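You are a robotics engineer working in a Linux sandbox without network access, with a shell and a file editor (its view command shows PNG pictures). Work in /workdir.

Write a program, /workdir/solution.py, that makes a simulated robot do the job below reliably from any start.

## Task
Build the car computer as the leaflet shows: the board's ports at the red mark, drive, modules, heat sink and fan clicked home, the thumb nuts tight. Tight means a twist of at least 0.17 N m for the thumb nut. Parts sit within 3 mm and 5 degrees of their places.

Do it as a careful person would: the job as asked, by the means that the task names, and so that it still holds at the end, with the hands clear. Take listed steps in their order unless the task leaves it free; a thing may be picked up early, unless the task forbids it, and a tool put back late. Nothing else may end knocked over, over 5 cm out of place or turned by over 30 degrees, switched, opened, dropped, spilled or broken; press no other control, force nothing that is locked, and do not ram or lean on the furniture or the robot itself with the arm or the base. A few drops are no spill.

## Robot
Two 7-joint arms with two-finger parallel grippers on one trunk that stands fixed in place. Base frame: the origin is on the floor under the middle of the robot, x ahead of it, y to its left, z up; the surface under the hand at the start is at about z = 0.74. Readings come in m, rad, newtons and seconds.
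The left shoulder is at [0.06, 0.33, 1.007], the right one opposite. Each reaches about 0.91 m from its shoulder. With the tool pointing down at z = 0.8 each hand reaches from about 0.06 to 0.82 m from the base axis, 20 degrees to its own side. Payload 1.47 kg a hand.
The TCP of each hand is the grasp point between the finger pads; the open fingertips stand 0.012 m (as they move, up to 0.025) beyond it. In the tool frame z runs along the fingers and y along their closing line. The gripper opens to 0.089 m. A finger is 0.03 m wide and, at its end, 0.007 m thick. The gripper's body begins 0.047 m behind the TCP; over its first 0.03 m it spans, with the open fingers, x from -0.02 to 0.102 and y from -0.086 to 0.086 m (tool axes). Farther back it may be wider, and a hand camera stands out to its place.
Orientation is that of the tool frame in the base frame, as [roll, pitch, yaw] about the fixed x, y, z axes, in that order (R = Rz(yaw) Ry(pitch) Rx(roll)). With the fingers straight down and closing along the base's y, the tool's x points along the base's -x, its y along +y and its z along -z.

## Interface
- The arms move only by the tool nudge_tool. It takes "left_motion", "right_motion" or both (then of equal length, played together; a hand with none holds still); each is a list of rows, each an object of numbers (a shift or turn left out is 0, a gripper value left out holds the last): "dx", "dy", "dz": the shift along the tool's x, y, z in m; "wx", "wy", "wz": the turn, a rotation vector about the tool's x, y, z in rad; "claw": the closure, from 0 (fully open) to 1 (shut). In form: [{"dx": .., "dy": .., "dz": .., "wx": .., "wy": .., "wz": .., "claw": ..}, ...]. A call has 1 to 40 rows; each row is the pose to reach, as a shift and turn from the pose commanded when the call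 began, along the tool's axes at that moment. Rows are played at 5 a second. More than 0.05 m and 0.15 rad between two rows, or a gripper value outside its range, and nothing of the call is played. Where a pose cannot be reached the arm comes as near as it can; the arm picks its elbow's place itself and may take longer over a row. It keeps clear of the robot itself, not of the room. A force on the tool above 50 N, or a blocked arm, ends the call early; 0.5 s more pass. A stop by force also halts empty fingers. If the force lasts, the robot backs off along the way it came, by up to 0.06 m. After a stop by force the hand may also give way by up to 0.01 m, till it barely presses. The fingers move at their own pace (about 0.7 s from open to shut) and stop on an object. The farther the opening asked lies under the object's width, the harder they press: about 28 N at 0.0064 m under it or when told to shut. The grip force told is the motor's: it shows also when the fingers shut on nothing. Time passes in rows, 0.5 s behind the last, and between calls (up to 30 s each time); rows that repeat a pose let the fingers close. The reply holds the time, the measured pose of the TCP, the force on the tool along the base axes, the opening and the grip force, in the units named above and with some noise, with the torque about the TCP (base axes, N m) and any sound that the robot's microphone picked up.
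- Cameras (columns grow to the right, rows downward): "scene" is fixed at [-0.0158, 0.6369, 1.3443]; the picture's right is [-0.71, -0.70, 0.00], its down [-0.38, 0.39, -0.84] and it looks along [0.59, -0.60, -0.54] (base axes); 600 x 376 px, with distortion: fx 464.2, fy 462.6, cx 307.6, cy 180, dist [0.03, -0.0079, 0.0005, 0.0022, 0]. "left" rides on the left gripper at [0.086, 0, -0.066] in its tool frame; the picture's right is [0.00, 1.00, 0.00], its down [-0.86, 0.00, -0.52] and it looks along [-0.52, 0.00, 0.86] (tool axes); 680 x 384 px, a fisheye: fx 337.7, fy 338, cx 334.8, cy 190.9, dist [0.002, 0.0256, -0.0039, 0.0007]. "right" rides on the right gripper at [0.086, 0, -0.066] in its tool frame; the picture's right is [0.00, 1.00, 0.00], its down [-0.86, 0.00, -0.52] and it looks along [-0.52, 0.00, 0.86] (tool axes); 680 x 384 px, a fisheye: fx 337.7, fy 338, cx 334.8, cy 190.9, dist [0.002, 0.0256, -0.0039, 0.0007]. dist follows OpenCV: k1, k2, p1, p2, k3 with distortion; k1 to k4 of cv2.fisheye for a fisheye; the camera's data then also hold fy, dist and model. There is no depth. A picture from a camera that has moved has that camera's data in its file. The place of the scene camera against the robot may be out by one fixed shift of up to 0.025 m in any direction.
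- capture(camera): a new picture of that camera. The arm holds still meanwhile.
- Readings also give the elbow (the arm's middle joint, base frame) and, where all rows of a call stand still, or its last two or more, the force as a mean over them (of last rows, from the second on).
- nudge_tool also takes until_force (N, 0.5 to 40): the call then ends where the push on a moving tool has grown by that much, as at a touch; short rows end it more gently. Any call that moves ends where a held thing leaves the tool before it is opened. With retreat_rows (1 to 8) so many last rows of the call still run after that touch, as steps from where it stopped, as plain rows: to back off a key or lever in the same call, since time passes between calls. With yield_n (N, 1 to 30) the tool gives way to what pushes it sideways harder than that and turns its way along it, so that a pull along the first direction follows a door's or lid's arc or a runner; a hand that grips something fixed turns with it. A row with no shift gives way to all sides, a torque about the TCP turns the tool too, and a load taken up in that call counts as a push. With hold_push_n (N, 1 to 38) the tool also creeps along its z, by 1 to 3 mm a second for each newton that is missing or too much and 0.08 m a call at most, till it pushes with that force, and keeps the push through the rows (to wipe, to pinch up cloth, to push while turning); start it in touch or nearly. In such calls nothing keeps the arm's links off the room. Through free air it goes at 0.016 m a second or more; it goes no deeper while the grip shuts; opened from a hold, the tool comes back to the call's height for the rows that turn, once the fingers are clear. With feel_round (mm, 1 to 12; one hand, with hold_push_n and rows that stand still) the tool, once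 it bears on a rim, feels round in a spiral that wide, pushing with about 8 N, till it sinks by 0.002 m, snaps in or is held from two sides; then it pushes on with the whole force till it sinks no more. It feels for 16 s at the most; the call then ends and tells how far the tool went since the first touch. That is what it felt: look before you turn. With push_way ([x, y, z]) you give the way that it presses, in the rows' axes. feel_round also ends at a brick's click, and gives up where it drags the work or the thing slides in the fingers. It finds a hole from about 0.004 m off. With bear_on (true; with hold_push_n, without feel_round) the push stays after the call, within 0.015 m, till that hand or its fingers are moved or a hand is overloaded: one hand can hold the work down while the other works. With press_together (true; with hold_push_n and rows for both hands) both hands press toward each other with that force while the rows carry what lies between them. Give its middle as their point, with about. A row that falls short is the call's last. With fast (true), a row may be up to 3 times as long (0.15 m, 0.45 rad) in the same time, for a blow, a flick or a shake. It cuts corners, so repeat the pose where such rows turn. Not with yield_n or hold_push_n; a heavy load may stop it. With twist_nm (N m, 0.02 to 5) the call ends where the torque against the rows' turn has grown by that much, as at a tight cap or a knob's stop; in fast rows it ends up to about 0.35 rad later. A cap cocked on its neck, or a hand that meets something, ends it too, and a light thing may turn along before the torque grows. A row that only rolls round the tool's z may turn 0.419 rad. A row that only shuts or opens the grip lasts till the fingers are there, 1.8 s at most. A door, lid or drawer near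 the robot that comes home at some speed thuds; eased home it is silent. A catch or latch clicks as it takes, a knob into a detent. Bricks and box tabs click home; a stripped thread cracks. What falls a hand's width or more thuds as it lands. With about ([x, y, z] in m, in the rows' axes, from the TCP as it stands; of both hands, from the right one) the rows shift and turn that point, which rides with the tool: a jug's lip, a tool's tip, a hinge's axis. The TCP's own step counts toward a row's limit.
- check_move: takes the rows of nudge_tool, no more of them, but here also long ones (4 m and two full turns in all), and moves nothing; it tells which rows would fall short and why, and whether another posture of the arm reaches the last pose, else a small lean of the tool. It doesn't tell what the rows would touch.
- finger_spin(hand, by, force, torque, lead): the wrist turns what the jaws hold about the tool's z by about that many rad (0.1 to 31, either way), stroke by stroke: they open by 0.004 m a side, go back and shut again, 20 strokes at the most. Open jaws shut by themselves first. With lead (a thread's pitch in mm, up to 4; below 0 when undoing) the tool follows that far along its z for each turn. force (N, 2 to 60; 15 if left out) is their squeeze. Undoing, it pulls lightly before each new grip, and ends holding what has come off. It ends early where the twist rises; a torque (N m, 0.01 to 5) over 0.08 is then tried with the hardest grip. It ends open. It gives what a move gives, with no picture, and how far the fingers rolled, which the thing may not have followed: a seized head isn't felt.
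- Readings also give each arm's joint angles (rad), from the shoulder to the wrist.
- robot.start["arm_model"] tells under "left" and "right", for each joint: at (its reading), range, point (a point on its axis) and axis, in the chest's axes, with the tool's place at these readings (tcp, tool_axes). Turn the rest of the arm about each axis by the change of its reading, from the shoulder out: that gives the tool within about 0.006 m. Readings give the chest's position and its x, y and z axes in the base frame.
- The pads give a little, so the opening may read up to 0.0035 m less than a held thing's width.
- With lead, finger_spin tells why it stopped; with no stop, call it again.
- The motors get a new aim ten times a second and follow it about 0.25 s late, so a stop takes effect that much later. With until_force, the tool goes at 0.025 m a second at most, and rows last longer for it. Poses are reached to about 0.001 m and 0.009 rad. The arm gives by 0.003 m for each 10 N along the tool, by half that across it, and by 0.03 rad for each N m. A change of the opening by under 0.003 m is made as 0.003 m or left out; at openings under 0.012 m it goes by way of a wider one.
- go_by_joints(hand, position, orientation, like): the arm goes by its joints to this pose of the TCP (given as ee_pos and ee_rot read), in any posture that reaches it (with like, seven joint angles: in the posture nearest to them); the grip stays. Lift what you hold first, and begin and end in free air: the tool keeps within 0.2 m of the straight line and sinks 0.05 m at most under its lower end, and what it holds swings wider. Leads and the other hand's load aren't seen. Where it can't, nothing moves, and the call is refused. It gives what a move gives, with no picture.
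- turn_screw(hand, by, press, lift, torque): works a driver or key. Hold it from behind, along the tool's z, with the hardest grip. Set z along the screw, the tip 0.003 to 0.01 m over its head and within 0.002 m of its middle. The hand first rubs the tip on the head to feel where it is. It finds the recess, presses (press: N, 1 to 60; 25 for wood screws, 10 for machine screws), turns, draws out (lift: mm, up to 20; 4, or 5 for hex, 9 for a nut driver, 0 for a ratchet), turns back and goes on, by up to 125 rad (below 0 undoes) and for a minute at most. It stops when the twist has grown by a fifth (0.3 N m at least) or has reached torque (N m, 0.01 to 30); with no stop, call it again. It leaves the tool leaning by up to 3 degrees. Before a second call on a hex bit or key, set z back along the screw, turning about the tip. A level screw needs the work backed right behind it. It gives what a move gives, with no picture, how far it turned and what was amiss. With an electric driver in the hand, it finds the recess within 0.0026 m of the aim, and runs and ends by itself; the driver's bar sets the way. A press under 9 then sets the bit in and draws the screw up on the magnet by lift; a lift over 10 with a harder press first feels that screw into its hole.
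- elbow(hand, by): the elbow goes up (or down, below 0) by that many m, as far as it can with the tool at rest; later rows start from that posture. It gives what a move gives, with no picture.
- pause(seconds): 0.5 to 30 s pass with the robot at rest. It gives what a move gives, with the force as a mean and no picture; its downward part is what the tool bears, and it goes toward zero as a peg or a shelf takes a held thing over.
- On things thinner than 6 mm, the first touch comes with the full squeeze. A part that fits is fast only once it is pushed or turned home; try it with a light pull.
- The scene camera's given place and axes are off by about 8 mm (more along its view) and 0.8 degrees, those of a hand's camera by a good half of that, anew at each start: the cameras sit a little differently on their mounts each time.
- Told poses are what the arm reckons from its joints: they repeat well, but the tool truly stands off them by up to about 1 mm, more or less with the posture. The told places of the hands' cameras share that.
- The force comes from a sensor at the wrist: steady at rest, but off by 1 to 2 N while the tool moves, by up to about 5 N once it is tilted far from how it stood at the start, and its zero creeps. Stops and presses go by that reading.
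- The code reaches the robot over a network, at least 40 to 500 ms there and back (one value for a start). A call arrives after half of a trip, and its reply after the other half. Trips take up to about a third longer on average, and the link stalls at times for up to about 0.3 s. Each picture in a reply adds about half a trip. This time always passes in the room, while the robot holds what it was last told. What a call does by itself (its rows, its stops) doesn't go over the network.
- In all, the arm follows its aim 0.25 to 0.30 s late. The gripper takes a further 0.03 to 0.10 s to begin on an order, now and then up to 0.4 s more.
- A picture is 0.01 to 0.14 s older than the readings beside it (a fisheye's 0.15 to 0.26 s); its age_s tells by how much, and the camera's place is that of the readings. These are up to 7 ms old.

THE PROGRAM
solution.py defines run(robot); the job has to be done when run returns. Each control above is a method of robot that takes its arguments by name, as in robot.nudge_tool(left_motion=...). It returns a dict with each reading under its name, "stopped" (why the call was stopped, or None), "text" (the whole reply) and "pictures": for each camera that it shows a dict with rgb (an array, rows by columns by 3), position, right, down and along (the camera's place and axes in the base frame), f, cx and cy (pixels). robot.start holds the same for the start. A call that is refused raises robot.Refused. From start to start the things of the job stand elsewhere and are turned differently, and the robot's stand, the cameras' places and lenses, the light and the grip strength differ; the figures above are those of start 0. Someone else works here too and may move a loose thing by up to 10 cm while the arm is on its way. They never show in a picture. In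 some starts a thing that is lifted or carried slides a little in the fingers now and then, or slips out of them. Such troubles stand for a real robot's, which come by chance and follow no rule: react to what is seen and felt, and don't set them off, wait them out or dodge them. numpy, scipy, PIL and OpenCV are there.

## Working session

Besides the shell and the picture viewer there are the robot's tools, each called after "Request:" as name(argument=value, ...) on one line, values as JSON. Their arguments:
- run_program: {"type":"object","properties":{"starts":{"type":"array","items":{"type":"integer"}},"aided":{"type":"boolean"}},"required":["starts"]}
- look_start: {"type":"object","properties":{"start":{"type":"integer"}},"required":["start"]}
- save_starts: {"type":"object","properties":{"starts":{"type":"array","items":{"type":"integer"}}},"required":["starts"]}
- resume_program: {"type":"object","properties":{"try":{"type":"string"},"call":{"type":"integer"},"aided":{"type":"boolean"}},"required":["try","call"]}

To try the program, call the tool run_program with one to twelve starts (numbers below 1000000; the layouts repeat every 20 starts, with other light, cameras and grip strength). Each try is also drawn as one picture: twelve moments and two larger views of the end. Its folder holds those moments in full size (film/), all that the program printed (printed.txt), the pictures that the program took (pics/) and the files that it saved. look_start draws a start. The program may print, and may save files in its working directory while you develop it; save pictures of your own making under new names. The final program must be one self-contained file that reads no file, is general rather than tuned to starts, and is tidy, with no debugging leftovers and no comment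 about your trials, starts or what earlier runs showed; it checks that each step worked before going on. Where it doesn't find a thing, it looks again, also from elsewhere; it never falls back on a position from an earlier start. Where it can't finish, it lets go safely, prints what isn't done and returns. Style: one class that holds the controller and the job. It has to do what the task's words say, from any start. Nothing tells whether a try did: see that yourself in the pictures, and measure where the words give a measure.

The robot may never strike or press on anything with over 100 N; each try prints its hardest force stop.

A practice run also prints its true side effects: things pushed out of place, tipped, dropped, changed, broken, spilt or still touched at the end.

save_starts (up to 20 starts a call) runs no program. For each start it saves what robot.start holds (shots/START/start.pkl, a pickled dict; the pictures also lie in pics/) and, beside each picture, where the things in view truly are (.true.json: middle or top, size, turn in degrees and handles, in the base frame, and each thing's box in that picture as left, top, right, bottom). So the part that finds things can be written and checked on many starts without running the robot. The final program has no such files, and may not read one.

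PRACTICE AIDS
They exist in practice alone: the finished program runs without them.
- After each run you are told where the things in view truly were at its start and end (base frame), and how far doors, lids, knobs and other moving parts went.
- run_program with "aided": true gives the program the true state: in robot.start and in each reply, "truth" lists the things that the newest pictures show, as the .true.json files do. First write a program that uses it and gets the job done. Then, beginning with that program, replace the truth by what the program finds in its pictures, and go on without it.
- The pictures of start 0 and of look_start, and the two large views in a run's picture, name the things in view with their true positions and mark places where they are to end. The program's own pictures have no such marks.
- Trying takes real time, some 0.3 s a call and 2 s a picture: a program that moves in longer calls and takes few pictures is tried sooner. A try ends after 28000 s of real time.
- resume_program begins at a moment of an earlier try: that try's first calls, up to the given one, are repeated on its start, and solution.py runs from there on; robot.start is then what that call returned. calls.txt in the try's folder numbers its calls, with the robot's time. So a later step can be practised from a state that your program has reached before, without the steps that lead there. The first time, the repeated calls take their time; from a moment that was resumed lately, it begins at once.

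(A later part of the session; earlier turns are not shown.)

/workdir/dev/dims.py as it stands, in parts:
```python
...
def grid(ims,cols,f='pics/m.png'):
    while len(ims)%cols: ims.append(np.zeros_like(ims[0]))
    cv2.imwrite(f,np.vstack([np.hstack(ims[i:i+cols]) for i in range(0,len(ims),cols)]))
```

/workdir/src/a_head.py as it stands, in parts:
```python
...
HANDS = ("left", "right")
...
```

View /workdir/pics/m.png

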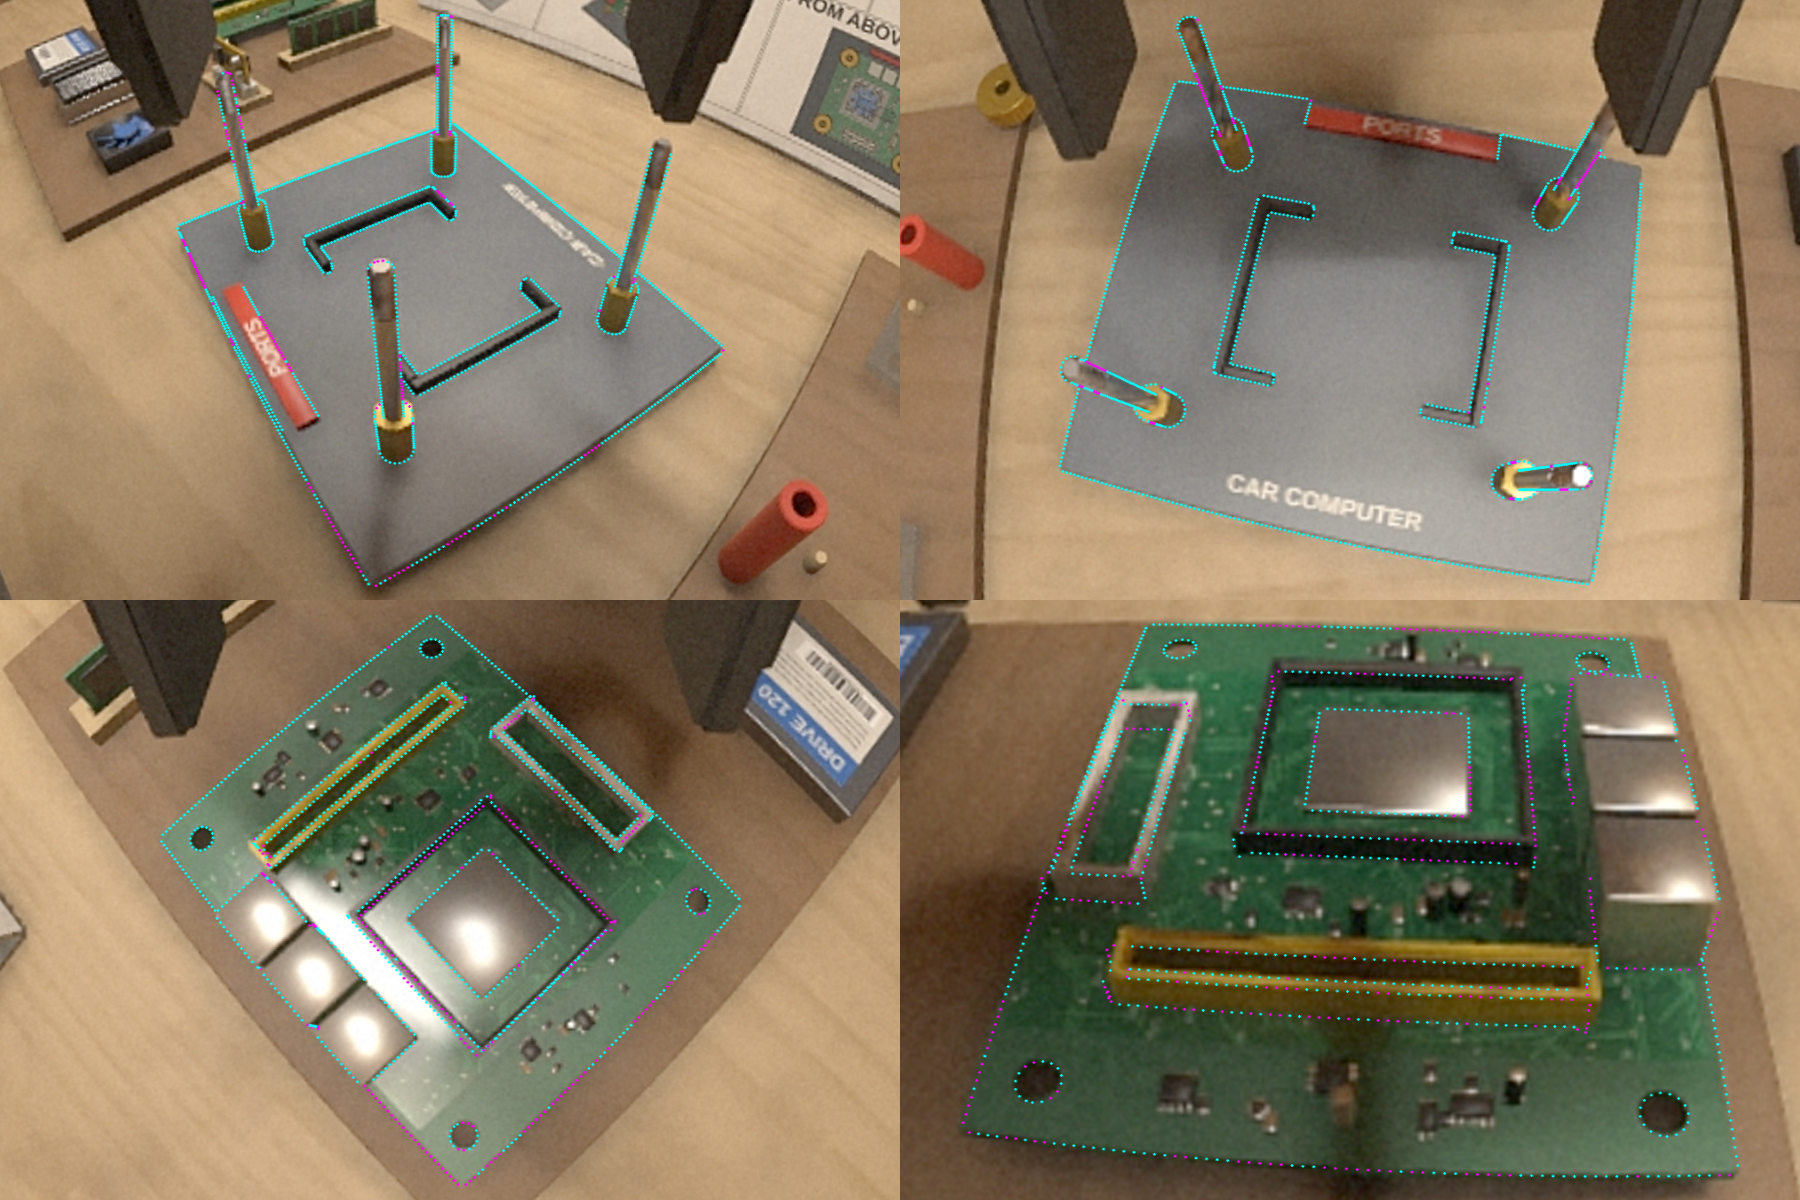

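```bash
cd /workdir; python3 - <<'EOF'
exec(open('dev/dims.py').read())
def uvl(rgb):
    x=np.log(cv2.GaussianBlur(rgb.astype(np.float32),(0,0),0.8)+8); return x[...,0]-x[...,1],x[...,2]-x[...,1],x[...,1]
def wood(rgb):
    u,v,l=uvl(rgb); m=(u>0.05)&(u<0.6)&(v<-0.1)&(v>-0.7); m&=l>np.percentile(l[m],65)
    return np.median(u[m]),np.median(v[m]),np.exp(np.median(l[m]))
for n in (1,3,10,13):
    L=pickle.load(open(f'runs/006_start{n}/log.pkl','rb'))
    for h in HANDS:
        W=np.array([wood(l['pic']['rgb']) for l in L if l['hand']==h]); print(n,h,W.mean(0),W.std(0),W.min(0),W.max(0))
W=np.array([wood(pickle.load(open(f'shots/{n}/start.pkl','rb'))['pictures'][h]['rgb']) for n in range(20) for h in HANDS]); print(W.mean(0),W.std(0),W.min(0),W.max(0))
# chroma scatter
out=[]
for n,idx in ((1,(0,23)),(3,(9,21)),(10,(10,22)),(13,(2,15))):
    L=pickle.load(open(f'runs/006_start{n}/log.pkl','rb'))
    for i in idx:
        rgb=L[i]['pic']['rgb']; u,v,l=uvl(rgb); a,b,c=wood(rgb); im=np.full((450,450,3),255,np.uint8)
        o=np.argsort(l.ravel()); X=np.clip((u.ravel()[o]-a)*150+225,0,449).astype(int); Y=np.clip(225-(v.ravel()[o]-b)*150,0,449).astype(int)
        im[Y,X]=rgb.reshape(-1,3)[o][:,::-1]
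        for k in range(0,450,75): im[k,::4]=0; im[::4,k]=0
        out.append(im)
grid(out,4)
EOF
```

```text
1 left [  0.2   -0.37 188.09] [ 0.01  0.01 10.43] [  0.18  -0.39 171.24] [  0.22  -0.34 212.  ]
1 right [  0.24  -0.37 163.14] [ 0.01  0.01 13.52] [  0.22  -0.4  137.43] [  0.26  -0.35 186.04]
3 left [  0.21  -0.34 153.98] [ 0.03  0.06 12.81] [  0.1   -0.37 132.72] [  0.24  -0.14 172.47]
3 right [  0.2   -0.31 157.41] [ 0.04  0.06 12.63] [  0.1   -0.37 136.33] [  0.24  -0.14 187.75]
10 left [  0.24  -0.34 144.17] [0.01 0.01 8.61] [  0.22  -0.36 128.17] [  0.25  -0.32 161.32]
10 right [  0.26  -0.34 142.7 ] [ 0.01  0.02 16.99] [  0.24  -0.37 108.31] [  0.28  -0.31 173.17]
13 left [  0.24  -0.32 146.  ] [0.01 0.01 9.82] [  0.23  -0.34 126.95] [  0.26  -0.3  163.39]
13 right [  0.24  -0.35 141.45] [ 0.01  0.01 12.78] [  0.24  -0.38 115.14] [  0.27  -0.33 171.06]
[  0.23  -0.35 157.66] [ 0.03  0.02 16.2 ] [  0.17  -0.4  119.83] [  0.31  -0.31 200.03]
```

View /workdir/pics/m.png

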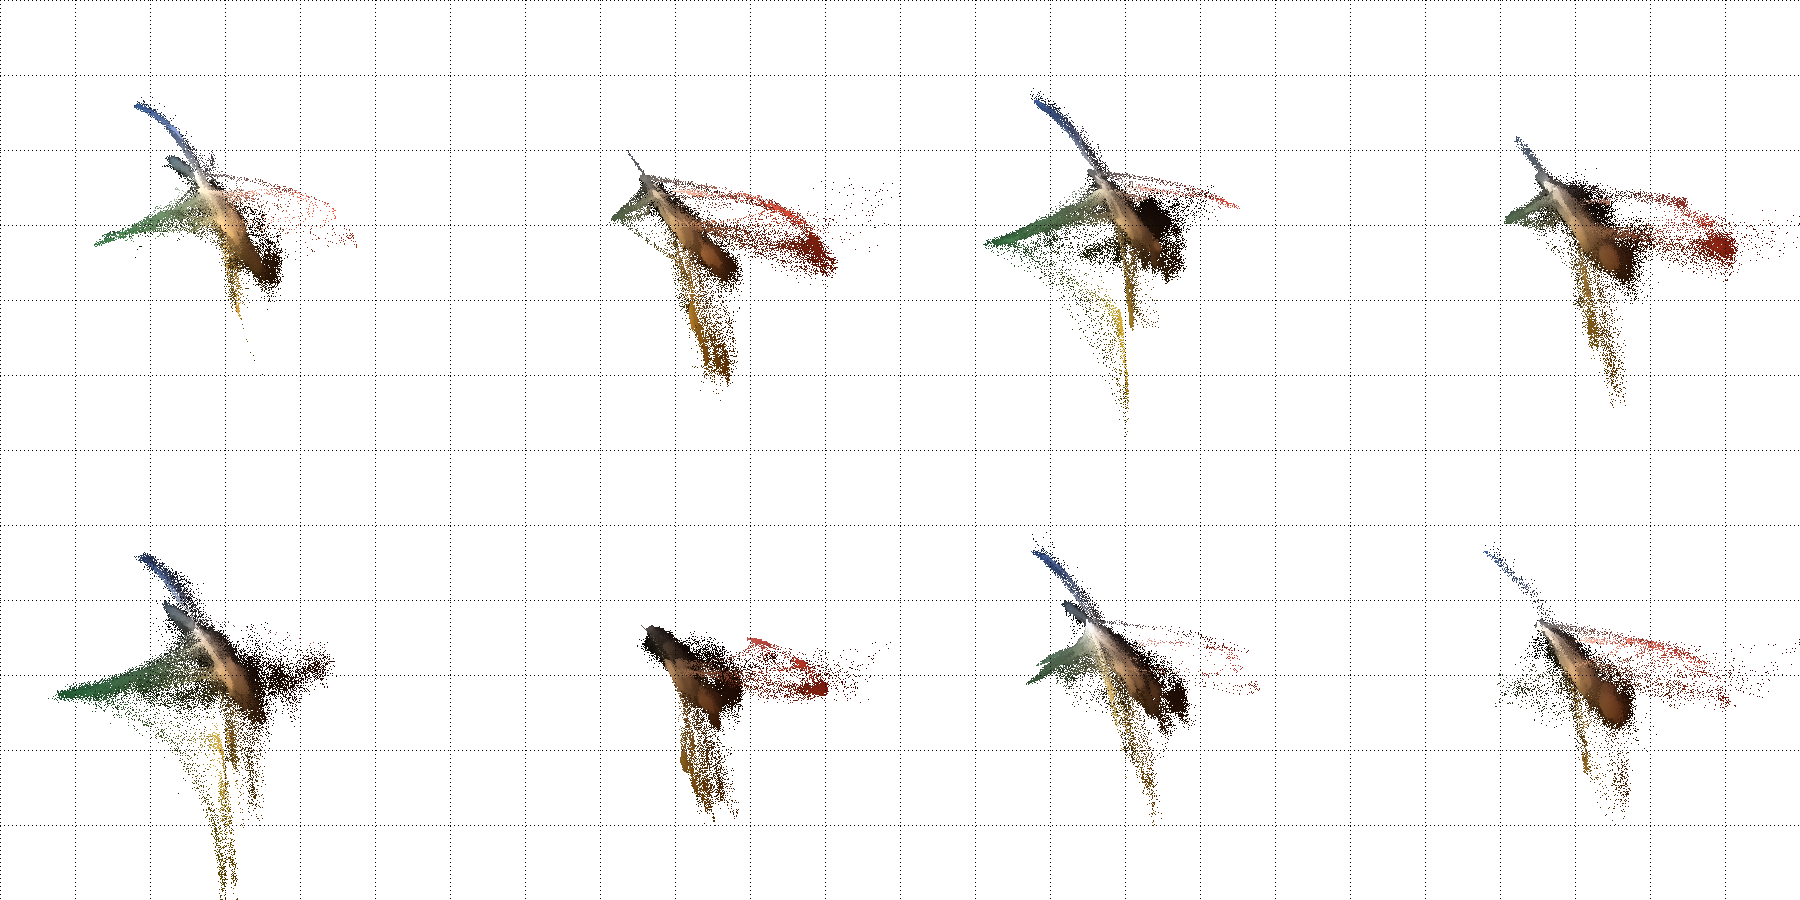

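```bash
cd /workdir && ls -la . src dev runs && wc -l src/* dev/*.py
```

```text
.:
total 48
drwxr-xr-x  8 agent agent 4096 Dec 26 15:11 .
drwxr-xr-x 22 root  root  4096 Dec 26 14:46 ..
drwxr-xr-x  2 agent agent 4096 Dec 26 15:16 dev
drwxr-xr-x  2 agent agent 4096 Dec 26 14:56 pics
drwxr-xr-x 10 agent agent 4096 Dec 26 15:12 runs
drwxr-xr-x 22 agent agent 4096 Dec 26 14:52 shots
-rw-r--r--  1 agent agent 9636 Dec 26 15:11 solution.py
drwxr-xr-x  2 agent agent 4096 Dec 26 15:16 src
drwxr-xr-x  3 agent agent 4096 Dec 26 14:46 start0

dev:
total 60
drwxr-xr-x 2 agent agent 4096 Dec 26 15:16 .
drwxr-xr-x 8 agent agent 4096 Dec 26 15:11 ..
-rw-r--r-- 1 agent agent 2506 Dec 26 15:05 ba.py
-rw-r--r-- 1 agent agent 2726 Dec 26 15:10 ba2.py
-rw-r--r-- 1 agent agent 2494 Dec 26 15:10 ba3.py
-rw-r--r-- 1 agent agent 2022 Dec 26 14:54 base0.py
-rw-r--r-- 1 agent agent 3786 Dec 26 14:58 base1.py
-rw-r--r-- 1 agent agent 1499 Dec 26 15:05 cam0.py
-rw-r--r-- 1 agent agent 2728 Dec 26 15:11 collect.py
-rw-r--r-- 1 agent agent 3273 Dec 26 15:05 corr5.pkl
-rw-r--r-- 1 agent agent 5680 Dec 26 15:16 dims.py
-rw-r--r-- 1 agent agent  972 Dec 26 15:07 kin0.py
-rw-r--r-- 1 agent agent 2181 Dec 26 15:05 meas.py
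-rw-r--r-- 1 agent agent  862 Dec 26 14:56 mont.py

runs:
total 40
drwxr-xr-x 10 agent agent 4096 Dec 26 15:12 .
drwxr-xr-x  8 agent agent 4096 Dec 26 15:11 ..
drwxr-xr-x  4 agent agent 4096 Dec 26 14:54 002_start0
drwxr-xr-x  4 agent agent 4096 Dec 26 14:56 003_start0
drwxr-xr-x  4 agent agent 4096 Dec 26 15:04 004_start5
drwxr-xr-x  4 agent agent 4096 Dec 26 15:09 005_start9
drwxr-xr-x  4 agent agent 4096 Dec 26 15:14 006_start1
drwxr-xr-x  4 agent agent 4096 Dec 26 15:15 006_start10
drwxr-xr-x  4 agent agent 4096 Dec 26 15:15 006_start13
drwxr-xr-x  4 agent agent 4096 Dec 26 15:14 006_start3

src:
total 28
drwxr-xr-x 2 agent agent 4096 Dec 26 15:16 .
drwxr-xr-x 8 agent agent 4096 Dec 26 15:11 ..
-rw-r--r-- 1 agent agent 6908 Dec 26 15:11 a_head.py
-rw-r--r-- 1 agent agent 5264 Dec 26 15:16 b_shapes.py
-rw-r--r-- 1 agent agent 1701 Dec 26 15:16 c_parts.py
  180 src/a_head.py
   97 src/b_shapes.py
   20 src/c_parts.py
   47 dev/ba.py
   46 dev/ba2.py
   46 dev/ba3.py
   43 dev/base0.py
   71 dev/base1.py
   26 dev/cam0.py
   50 dev/collect.py
   73 dev/dims.py
   19 dev/kin0.py
   33 dev/meas.py
   18 dev/mont.py
  769 total
```

```bash
cd /workdir && cat src/a_head.py src/b_shapes.py src/c_parts.py
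```

```text
"""Build the small car computer: drive, board, modules, heat sink, fan, spacers, cover and thumb nuts.

Every part is found by fitting its shape to pictures of the hand cameras, which are calibrated first
on the chassis and on the fingers. A part is measured again in the fingers, against the place where it
goes, before it is set in, and each step is checked by feel and by sight.
Poses are 4 x 4 matrices in the base frame, in metres; shapes are written in millimetres.
"""
import itertools
from types import SimpleNamespace

import cv2
import numpy as np
from scipy.spatial.transform import Rotation

MM = 0.001
HANDS = ("left", "right")
UP = np.array([0.0, 0.0, 1.0])
FULL_OPENING = 0.0888


# ---------------------------------------------------------------- poses

def pose(place=(0, 0, 0), turn=(0, 0, 0)):
    """Pose from a place and a rotation vector or matrix."""
    result = np.eye(4)
    result[:3, :3] = turn if np.ndim(turn) == 2 else cv2.Rodrigues(np.asarray(turn, float))[0]
    result[:3, 3] = place
    return result


def shift(x=0.0, y=0.0, z=0.0):
    return pose((x, y, z))


def spin(x=0.0, y=0.0, z=0.0):
    return pose(turn=(x, y, z))


def invert(a):
    return pose(-a[:3, :3].T @ a[:3, 3], a[:3, :3].T)


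def carry(a, points):
    return np.asarray(points) @ a[:3, :3].T + a[:3, 3]


def twist(a):
    """A pose as six numbers: its shift and its rotation vector."""
    return np.r_[a[:3, 3], Rotation.from_matrix(a[:3, :3]).as_rotvec()]


def unit(v):
    return v / (np.linalg.norm(v, axis=-1, keepdims=True) + 1e-12)


def swing(a, b):
    """The shortest rotation that takes direction a to direction b."""
    axis = np.cross(a, b)
    angle = np.arctan2(np.linalg.norm(axis), np.dot(a, b))
    return pose(turn=angle * (unit(axis) if np.linalg.norm(axis) > 1e-9 else np.array([1.0, 0, 0])))


def heading(a):
    return np.arctan2(a[1, 0], a[0, 0])


def tilt(a):
    return np.arccos(np.clip(a[2, 2], -1, 1))


def fingers_down(yaw=0.0, lean=0.0):
    """Tool orientation; at yaw 0 the camera looks along x, and lean swings the fingertips that way."""
    return spin(z=yaw) @ spin(y=np.pi - lean)


def tip_length(opening):
    """How far the fingertips stand beyond the TCP."""
    return np.sqrt(0.055 ** 2 - (opening / 2 - 0.009) ** 2) - 0.030


# ---------------------------------------------------------------- arms

def make_arm(model, chest):
    points = np.array(model["point"]) + chest
    axes = unit(np.array(model["axis"]))
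    tool = pose(np.array(model["tcp"]) + chest, np.array(model["tool_axes"]).T)
    return SimpleNamespace(rest=np.array(model["at"]), limits=np.array(model["range"]), points=points,
                           axes=axes, tool=tool, shoulder=points[0], side=-np.sign(axes[0, 2]))


def forward(arm, joints):
    """The tool's pose, and a point and the direction of each joint's axis."""
    chain, points, axes = np.eye(4), np.zeros((7, 3)), np.zeros((7, 3))
    for k in range(7):
        points[k], axes[k] = carry(chain, arm.points[k]), chain[:3, :3] @ arm.axes[k]
        turn = cv2.Rodrigues(arm.axes[k] * (joints[k] - arm.rest[k]))[0]
        chain = chain @ pose(arm.points[k] - turn @ arm.points[k], turn)
    return chain @ arm.tool, points, axes


def spare_reach(arm, tool):
    """By how much the arm is short of being stretched at this pose."""
    along = tool[:3, 2]
    wrist = tool[:3, 3] - 0.247 * along - arm.shoulder
    axial = wrist @ along
    return 0.649 - np.hypot(axial, np.linalg.norm(wrist - axial * along) - 0.076)


def posture(arm, tool):
    """Joint angles for a pose with the elbow up and room to the joints' limits, or None."""
    if spare_reach(arm, tool) < 0.002:
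        return None
    wrist = tool[:3, 3] - 0.247 * tool[:3, 2] - arm.shoulder
    bearing = np.arctan2(wrist[1], wrist[0])
    upright = swing(tool[:3, 2], -UP) @ tool @ spin(y=np.pi)
    roll = (arm.side * (heading(upright) - bearing)) % (2 * np.pi) - np.pi
    lean = np.arcsin(tool[:2, 2] @ [np.cos(bearing), np.sin(bearing)])
    joints = np.array([-arm.side * bearing, 0.3, 0.0, 1.8, 0.0, 1.04 - lean, roll])
    ease = np.array([0.0, 0.0, 1.0, 0.0, 0.5, 0.0, 0.0])
    low, high = arm.limits[:, 0] + 0.12, arm.limits[:, 1] - 0.12
    weight = np.array([300, 300, 300, 100, 100, 100])
    for _ in range(40):
        now, points, axes = forward(arm, joints)
        miss = np.r_[tool[:3, 3] - now[:3, 3], twist(tool @ invert(now))[3:]]
        slope = np.r_[np.cross(axes, now[:3, 3] - points).T, axes.T] * weight[:, None]
        excess = np.clip(joints, low, high) - joints
        stiff = 100.0 * (excess != 0)
        step = np.linalg.solve(slope.T @ slope + np.diag(ease + stiff + 0.3),
                               slope.T @ (miss * weight) - ease * joints + stiff * excess)
        joints = joints + step * min(1.0, 0.4 / (np.abs(step).max() + 1e-9))
        if np.abs(step).max() < 2e-3:
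            break
    reached = np.abs(miss[:3]).max() < 0.001 and np.abs(miss[3:]).max() < 0.005
    return joints if reached and np.abs(excess).max() < 0.04 and abs(joints[2]) < 0.9 else None


# ---------------------------------------------------------------- cameras

def to_pixels(view, points):
    """Pixels of points given in the camera's frame (fisheye model)."""
    radius = np.hypot(points[..., 0], points[..., 1]) + 1e-9
    angle = np.minimum(np.arctan2(radius, points[..., 2]), 1.6)
    a2, k = angle * angle, view.dist
    bent = angle * (1 + a2 * (k[0] + a2 * (k[1] + a2 * (k[2] + a2 * k[3]))))
    return points[..., :2] * (bent / radius)[..., None] * view.focal + view.centre


def to_rays(view, pixels):
    """Unit rays in the camera's frame."""
    flat = (np.asarray(pixels, float) - view.centre) / view.focal
    bent = np.hypot(flat[..., 0], flat[..., 1]) + 1e-9
    angle, k = bent, view.dist
    for _ in range(6):
        a2 = angle * angle
        angle = bent / (1 + a2 * (k[0] + a2 * (k[1] + a2 * (k[2] + a2 * k[3]))))
    return np.concatenate([flat * (np.sin(angle) / bent)[..., None], np.cos(angle)[..., None]], -1)


def camera_of(view):
    return view.tool @ view.eye.mount


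def project(view, points):
    return to_pixels(view, carry(invert(camera_of(view)), points))


def on_level(view, pixels, height):
    """Where the rays of these pixels meet a level plane."""
    camera = camera_of(view)
    rays = to_rays(view, pixels) @ camera[:3, :3].T
    return camera[:3, 3] + rays * ((height - camera[2, 3]) / np.minimum(rays[..., 2], -0.05))[..., None]


def sample(image, pixels):
    """Bilinear samples of an image; zero outside it."""
    flat = np.asarray(pixels, np.float32).reshape(-1, 2)
    count = len(flat)
    grid = np.resize(flat, (count // 1024 + 1, 1024, 2)) if count else np.zeros((1, 1, 2), np.float32)
    values = cv2.remap(image, grid, None, cv2.INTER_LINEAR)
    return values.reshape(-1, *image.shape[2:])[:count].reshape(*np.shape(pixels)[:-1], *image.shape[2:])


# ---------------------------------------------------------------- shapes

def box(colour, x0, x1, y0, y1, z0, z1):
    return [(colour, False, np.array([x0, y0, z0]) * MM, np.array([x1, y1, z1]) * MM)]


def rod(colour, x, y, radius, z0, z1):
    return [(colour, True, np.array([x - radius, y - radius, z0]) * MM, np.array([x + radius, y + radius, z1]) * MM)]


def frame(colour, x0, x1, y0, y1, z0, z1, wall):
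    return (box(colour, x0, x1, y0, y0 + wall, z0, z1) + box(colour, x0, x1, y1 - wall, y1, z0, z1)
            + box(colour, x0, x0 + wall, y0, y1, z0, z1) + box(colour, x1 - wall, x1, y0, y1, z0, z1))


def both_ways(solids):
    """The solids together with their copies turned by half a turn."""
    flip = np.array([-1, -1, 1])
    return solids + [(colour, is_round, np.minimum(low * flip, high * flip), np.maximum(low * flip, high * flip))
                     for colour, is_round, low, high in solids]


def make_shape(solids, spacing=2.5):
    """A union of boxes and upright rods, with points along their edges and the two faces that meet there."""
    rows, eye = [], np.eye(3)
    for index, (colour, is_round, low, high) in enumerate(solids):
        middle, half = (low + high) / 2, (high - low) / 2
        if colour is None:
            continue
        if is_round:
            for angle in np.arange(0, 2 * np.pi, min(0.4, spacing * MM / half[0])):
                out = np.array([np.cos(angle), np.sin(angle), 0.0])
                rows += [(index, *(middle + out * half[0] + s * half[2] * UP), *out, *(s * UP)) for s in (-1, 1)]
            for z in np.arange(low[2] + MM, high[2] - MM, spacing * MM):
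                rows += [(index, middle[0], middle[1], z, 0, 0, 0, 0, 0, s) for s in (-1, 1)]
            continue
        for k in range(3):
            count = int((2 * half[k] - 1.5 * MM) / (spacing * MM) + 0.7)
            steps = ((np.arange(count) + 0.5) / max(count, 1) * 2 - 1) * (half[k] - 0.75 * MM)
            for a, b in itertools.product((eye[k - 1], -eye[k - 1]), (eye[k - 2], -eye[k - 2])):
                rows += [(index, *(middle + (a + b) * half + step * eye[k]), *a, *b) for step in steps]
    rows = np.array(rows).reshape(-1, 10)
    return SimpleNamespace(colours=np.array([s[0] or "" for s in solids]), round=np.array([s[1] for s in solids]),
                           low=np.array([s[2] for s in solids]), high=np.array([s[3] for s in solids]),
                           owner=rows[:, 0].astype(int), points=rows[:, 1:4], face_a=rows[:, 4:7], face_b=rows[:, 7:])


def ray_depths(shape, origin, rays):
    """For each ray and solid, the distance at which the ray enters it, or infinity."""
    slow = 1 / np.where(np.abs(rays) < 1e-9, 1e-9, rays)[:, None, :]
    near, far = (shape.low - origin) * slow, (shape.high - origin) * slow
    near, far = np.minimum(near, far), np.maximum(near, far)
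    enter = np.maximum(np.maximum(near[..., 0], near[..., 1]), near[..., 2])
    leave = np.minimum(np.minimum(far[..., 0], far[..., 1]), far[..., 2])
    if shape.round.any():
        low, high = shape.low[shape.round], shape.high[shape.round]
        offset = (low + high)[:, :2] / 2 - origin[:2]
        flat = np.sum(rays[:, :2] ** 2, 1, keepdims=True) + 1e-12
        along = rays[:, :2] @ offset.T / flat
        square = along ** 2 - (np.sum(offset ** 2, 1) - ((high - low)[:, 0] / 2) ** 2) / flat
        chord = np.sqrt(np.maximum(square, 0))
        enter[:, shape.round] = np.maximum(enter[:, shape.round], along - chord)
        leave[:, shape.round] = np.minimum(leave[:, shape.round], along + chord)
    return np.where((enter < leave) & (enter > 0), enter, np.inf)


def clearance(shape, points):
    """Distance of each point from the shape; negative inside."""
    offset = np.abs(points[:, None, :] - (shape.low + shape.high) / 2)
    half = (shape.high - shape.low) / 2
    beyond = offset - half
    radial = np.hypot(offset[..., 0], offset[..., 1]) - half[:, 0]
    beyond[..., 0] = np.where(shape.round, radial, beyond[..., 0])
    beyond[..., 1] = np.where(shape.round, -1.0, beyond[..., 1])
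    return (np.linalg.norm(np.maximum(beyond, 0), axis=2) + np.minimum(beyond.max(2), 0)).min(1)


def contour(shape, origin):
    """The outline of each solid as seen from a point: edge points, directions, outward normals and solids."""
    points, a, b = shape.points.copy(), shape.face_a.copy(), shape.face_b
    tangents = np.cross(a, b)
    flank = ~a.any(1)
    if flank.any():
        radius = (shape.high - shape.low)[shape.owner[flank], :1] / 2
        toward = (origin - points[flank]) * [1, 1, 0]
        ratio = np.minimum(radius / (np.linalg.norm(toward, axis=1, keepdims=True) + 1e-9), 1)
        a[flank] = unit(toward) * ratio + np.cross(b[flank], unit(toward)) * np.sqrt(1 - ratio ** 2)
        points[flank] += a[flank] * radius
        tangents[flank] = UP
    sight = unit(origin - points)
    keep = np.where(flank, np.abs(sight[:, 2]) < 0.98, (np.sum(a * sight, 1) > 0) != (np.sum(b * sight, 1) > 0))
    keep &= np.abs(np.sum(tangents * sight, 1)) < 0.98
    outward = unit(np.cross(tangents, sight))
    outward *= np.sign(np.sum(outward * np.where(flank[:, None], a, a + b), 1))[:, None]
    return np.flatnonzero(keep), points[keep], tangents[keep], outward[keep]


POSTS = [(x, y) for x in (-56, 56) for y in (-46, 46)]
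SOLIDS = dict(
 chassis=box("grey", -90, 90, -75, 75, 4, 9) + box("red", -35, 35, 64, 72, 9, 13)
   + both_ways(box("black", 40, 42.5, -30.5, 30.5, 9, 15) + box("black", 25, 42.5, 28, 30.5, 9, 15) + box("black", 25, 42.5, -30.5, -28, 9, 15))
   + sum((rod("yellow", x, y, 4.8, 9, 26) + rod("metal", x, y, 3, 26, 87) for x, y in POSTS), []),
 board=box("green", -66, 66, -56, 56, 0, 2.4) + sum((rod("hole", x, y, 3.7, 2.4, 2.41) for x, y in POSTS), [])
   + sum((box("metal", x - 8.5, x + 8.5, 38, 54, 2.4, 18) for x in (-20, 1, 22)), [])
   + frame("black", -43.5, 8.5, -23, 29, 2.4, 6.5, 2) + box("metal", -32.5, -2.5, -12, 18, 2.4, 4)
   + frame("yellow", 34, 43, -39, 35, 2.4, 8, 2) + frame("white", -28.5, 21.5, -54, -38, 2.4, 8, 2),
 drive=box("grey", -39, 39, -27, 27, 0, 9.5) + box("white", -31, 31, -21, 9, 9.5, 9.51) + box("blue", -31, 31, 9, 21, 9.5, 9.51),
 sink=box("metal", -22.5, 22.5, -22.5, 22.5, 0, 15) + frame("black", -23, 23, -23, 23, 15, 18, 2),
 fan=box("black", -20, 20, -20, 20, 0, 11.5),
 memory=box("green", -0.8, 0.8, -34, 34, 0, 30) + sum((box("black", -2, 2, y - 6, y + 6, 9, 25) for y in (-24, -8, 8, 24)), []),
 power=box("grey", -22, 22, -5, 5, 0, 10) + box("yellow", -22, 22, -0.8, 0.8, 10, 33) + both_ways(box("grey", -17.5, -6.5, -5, -0.8, 17, 28)),
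 spacer=rod("red", 0, 0, 7, 0, 42) + rod("hole", 0, 0, 3.7, -0.01, 0) + rod("hole", 0, 0, 3.7, 42, 42.01),
 nut=rod("yellow", 0, 0, 12.3, 5, 15) + rod("yellow", 0, 0, 7, 0, 5) + rod("hole", 0, 0, 3, 15, 15.01),
 cover=box("glass", -68, 68, -58, 58, 0, 3) + box("metal", -22, 22, -5, 5, 3, 22) + sum((rod("hole", x, y, 3.7, 3, 3.01) for x, y in POSTS), []),
)
```

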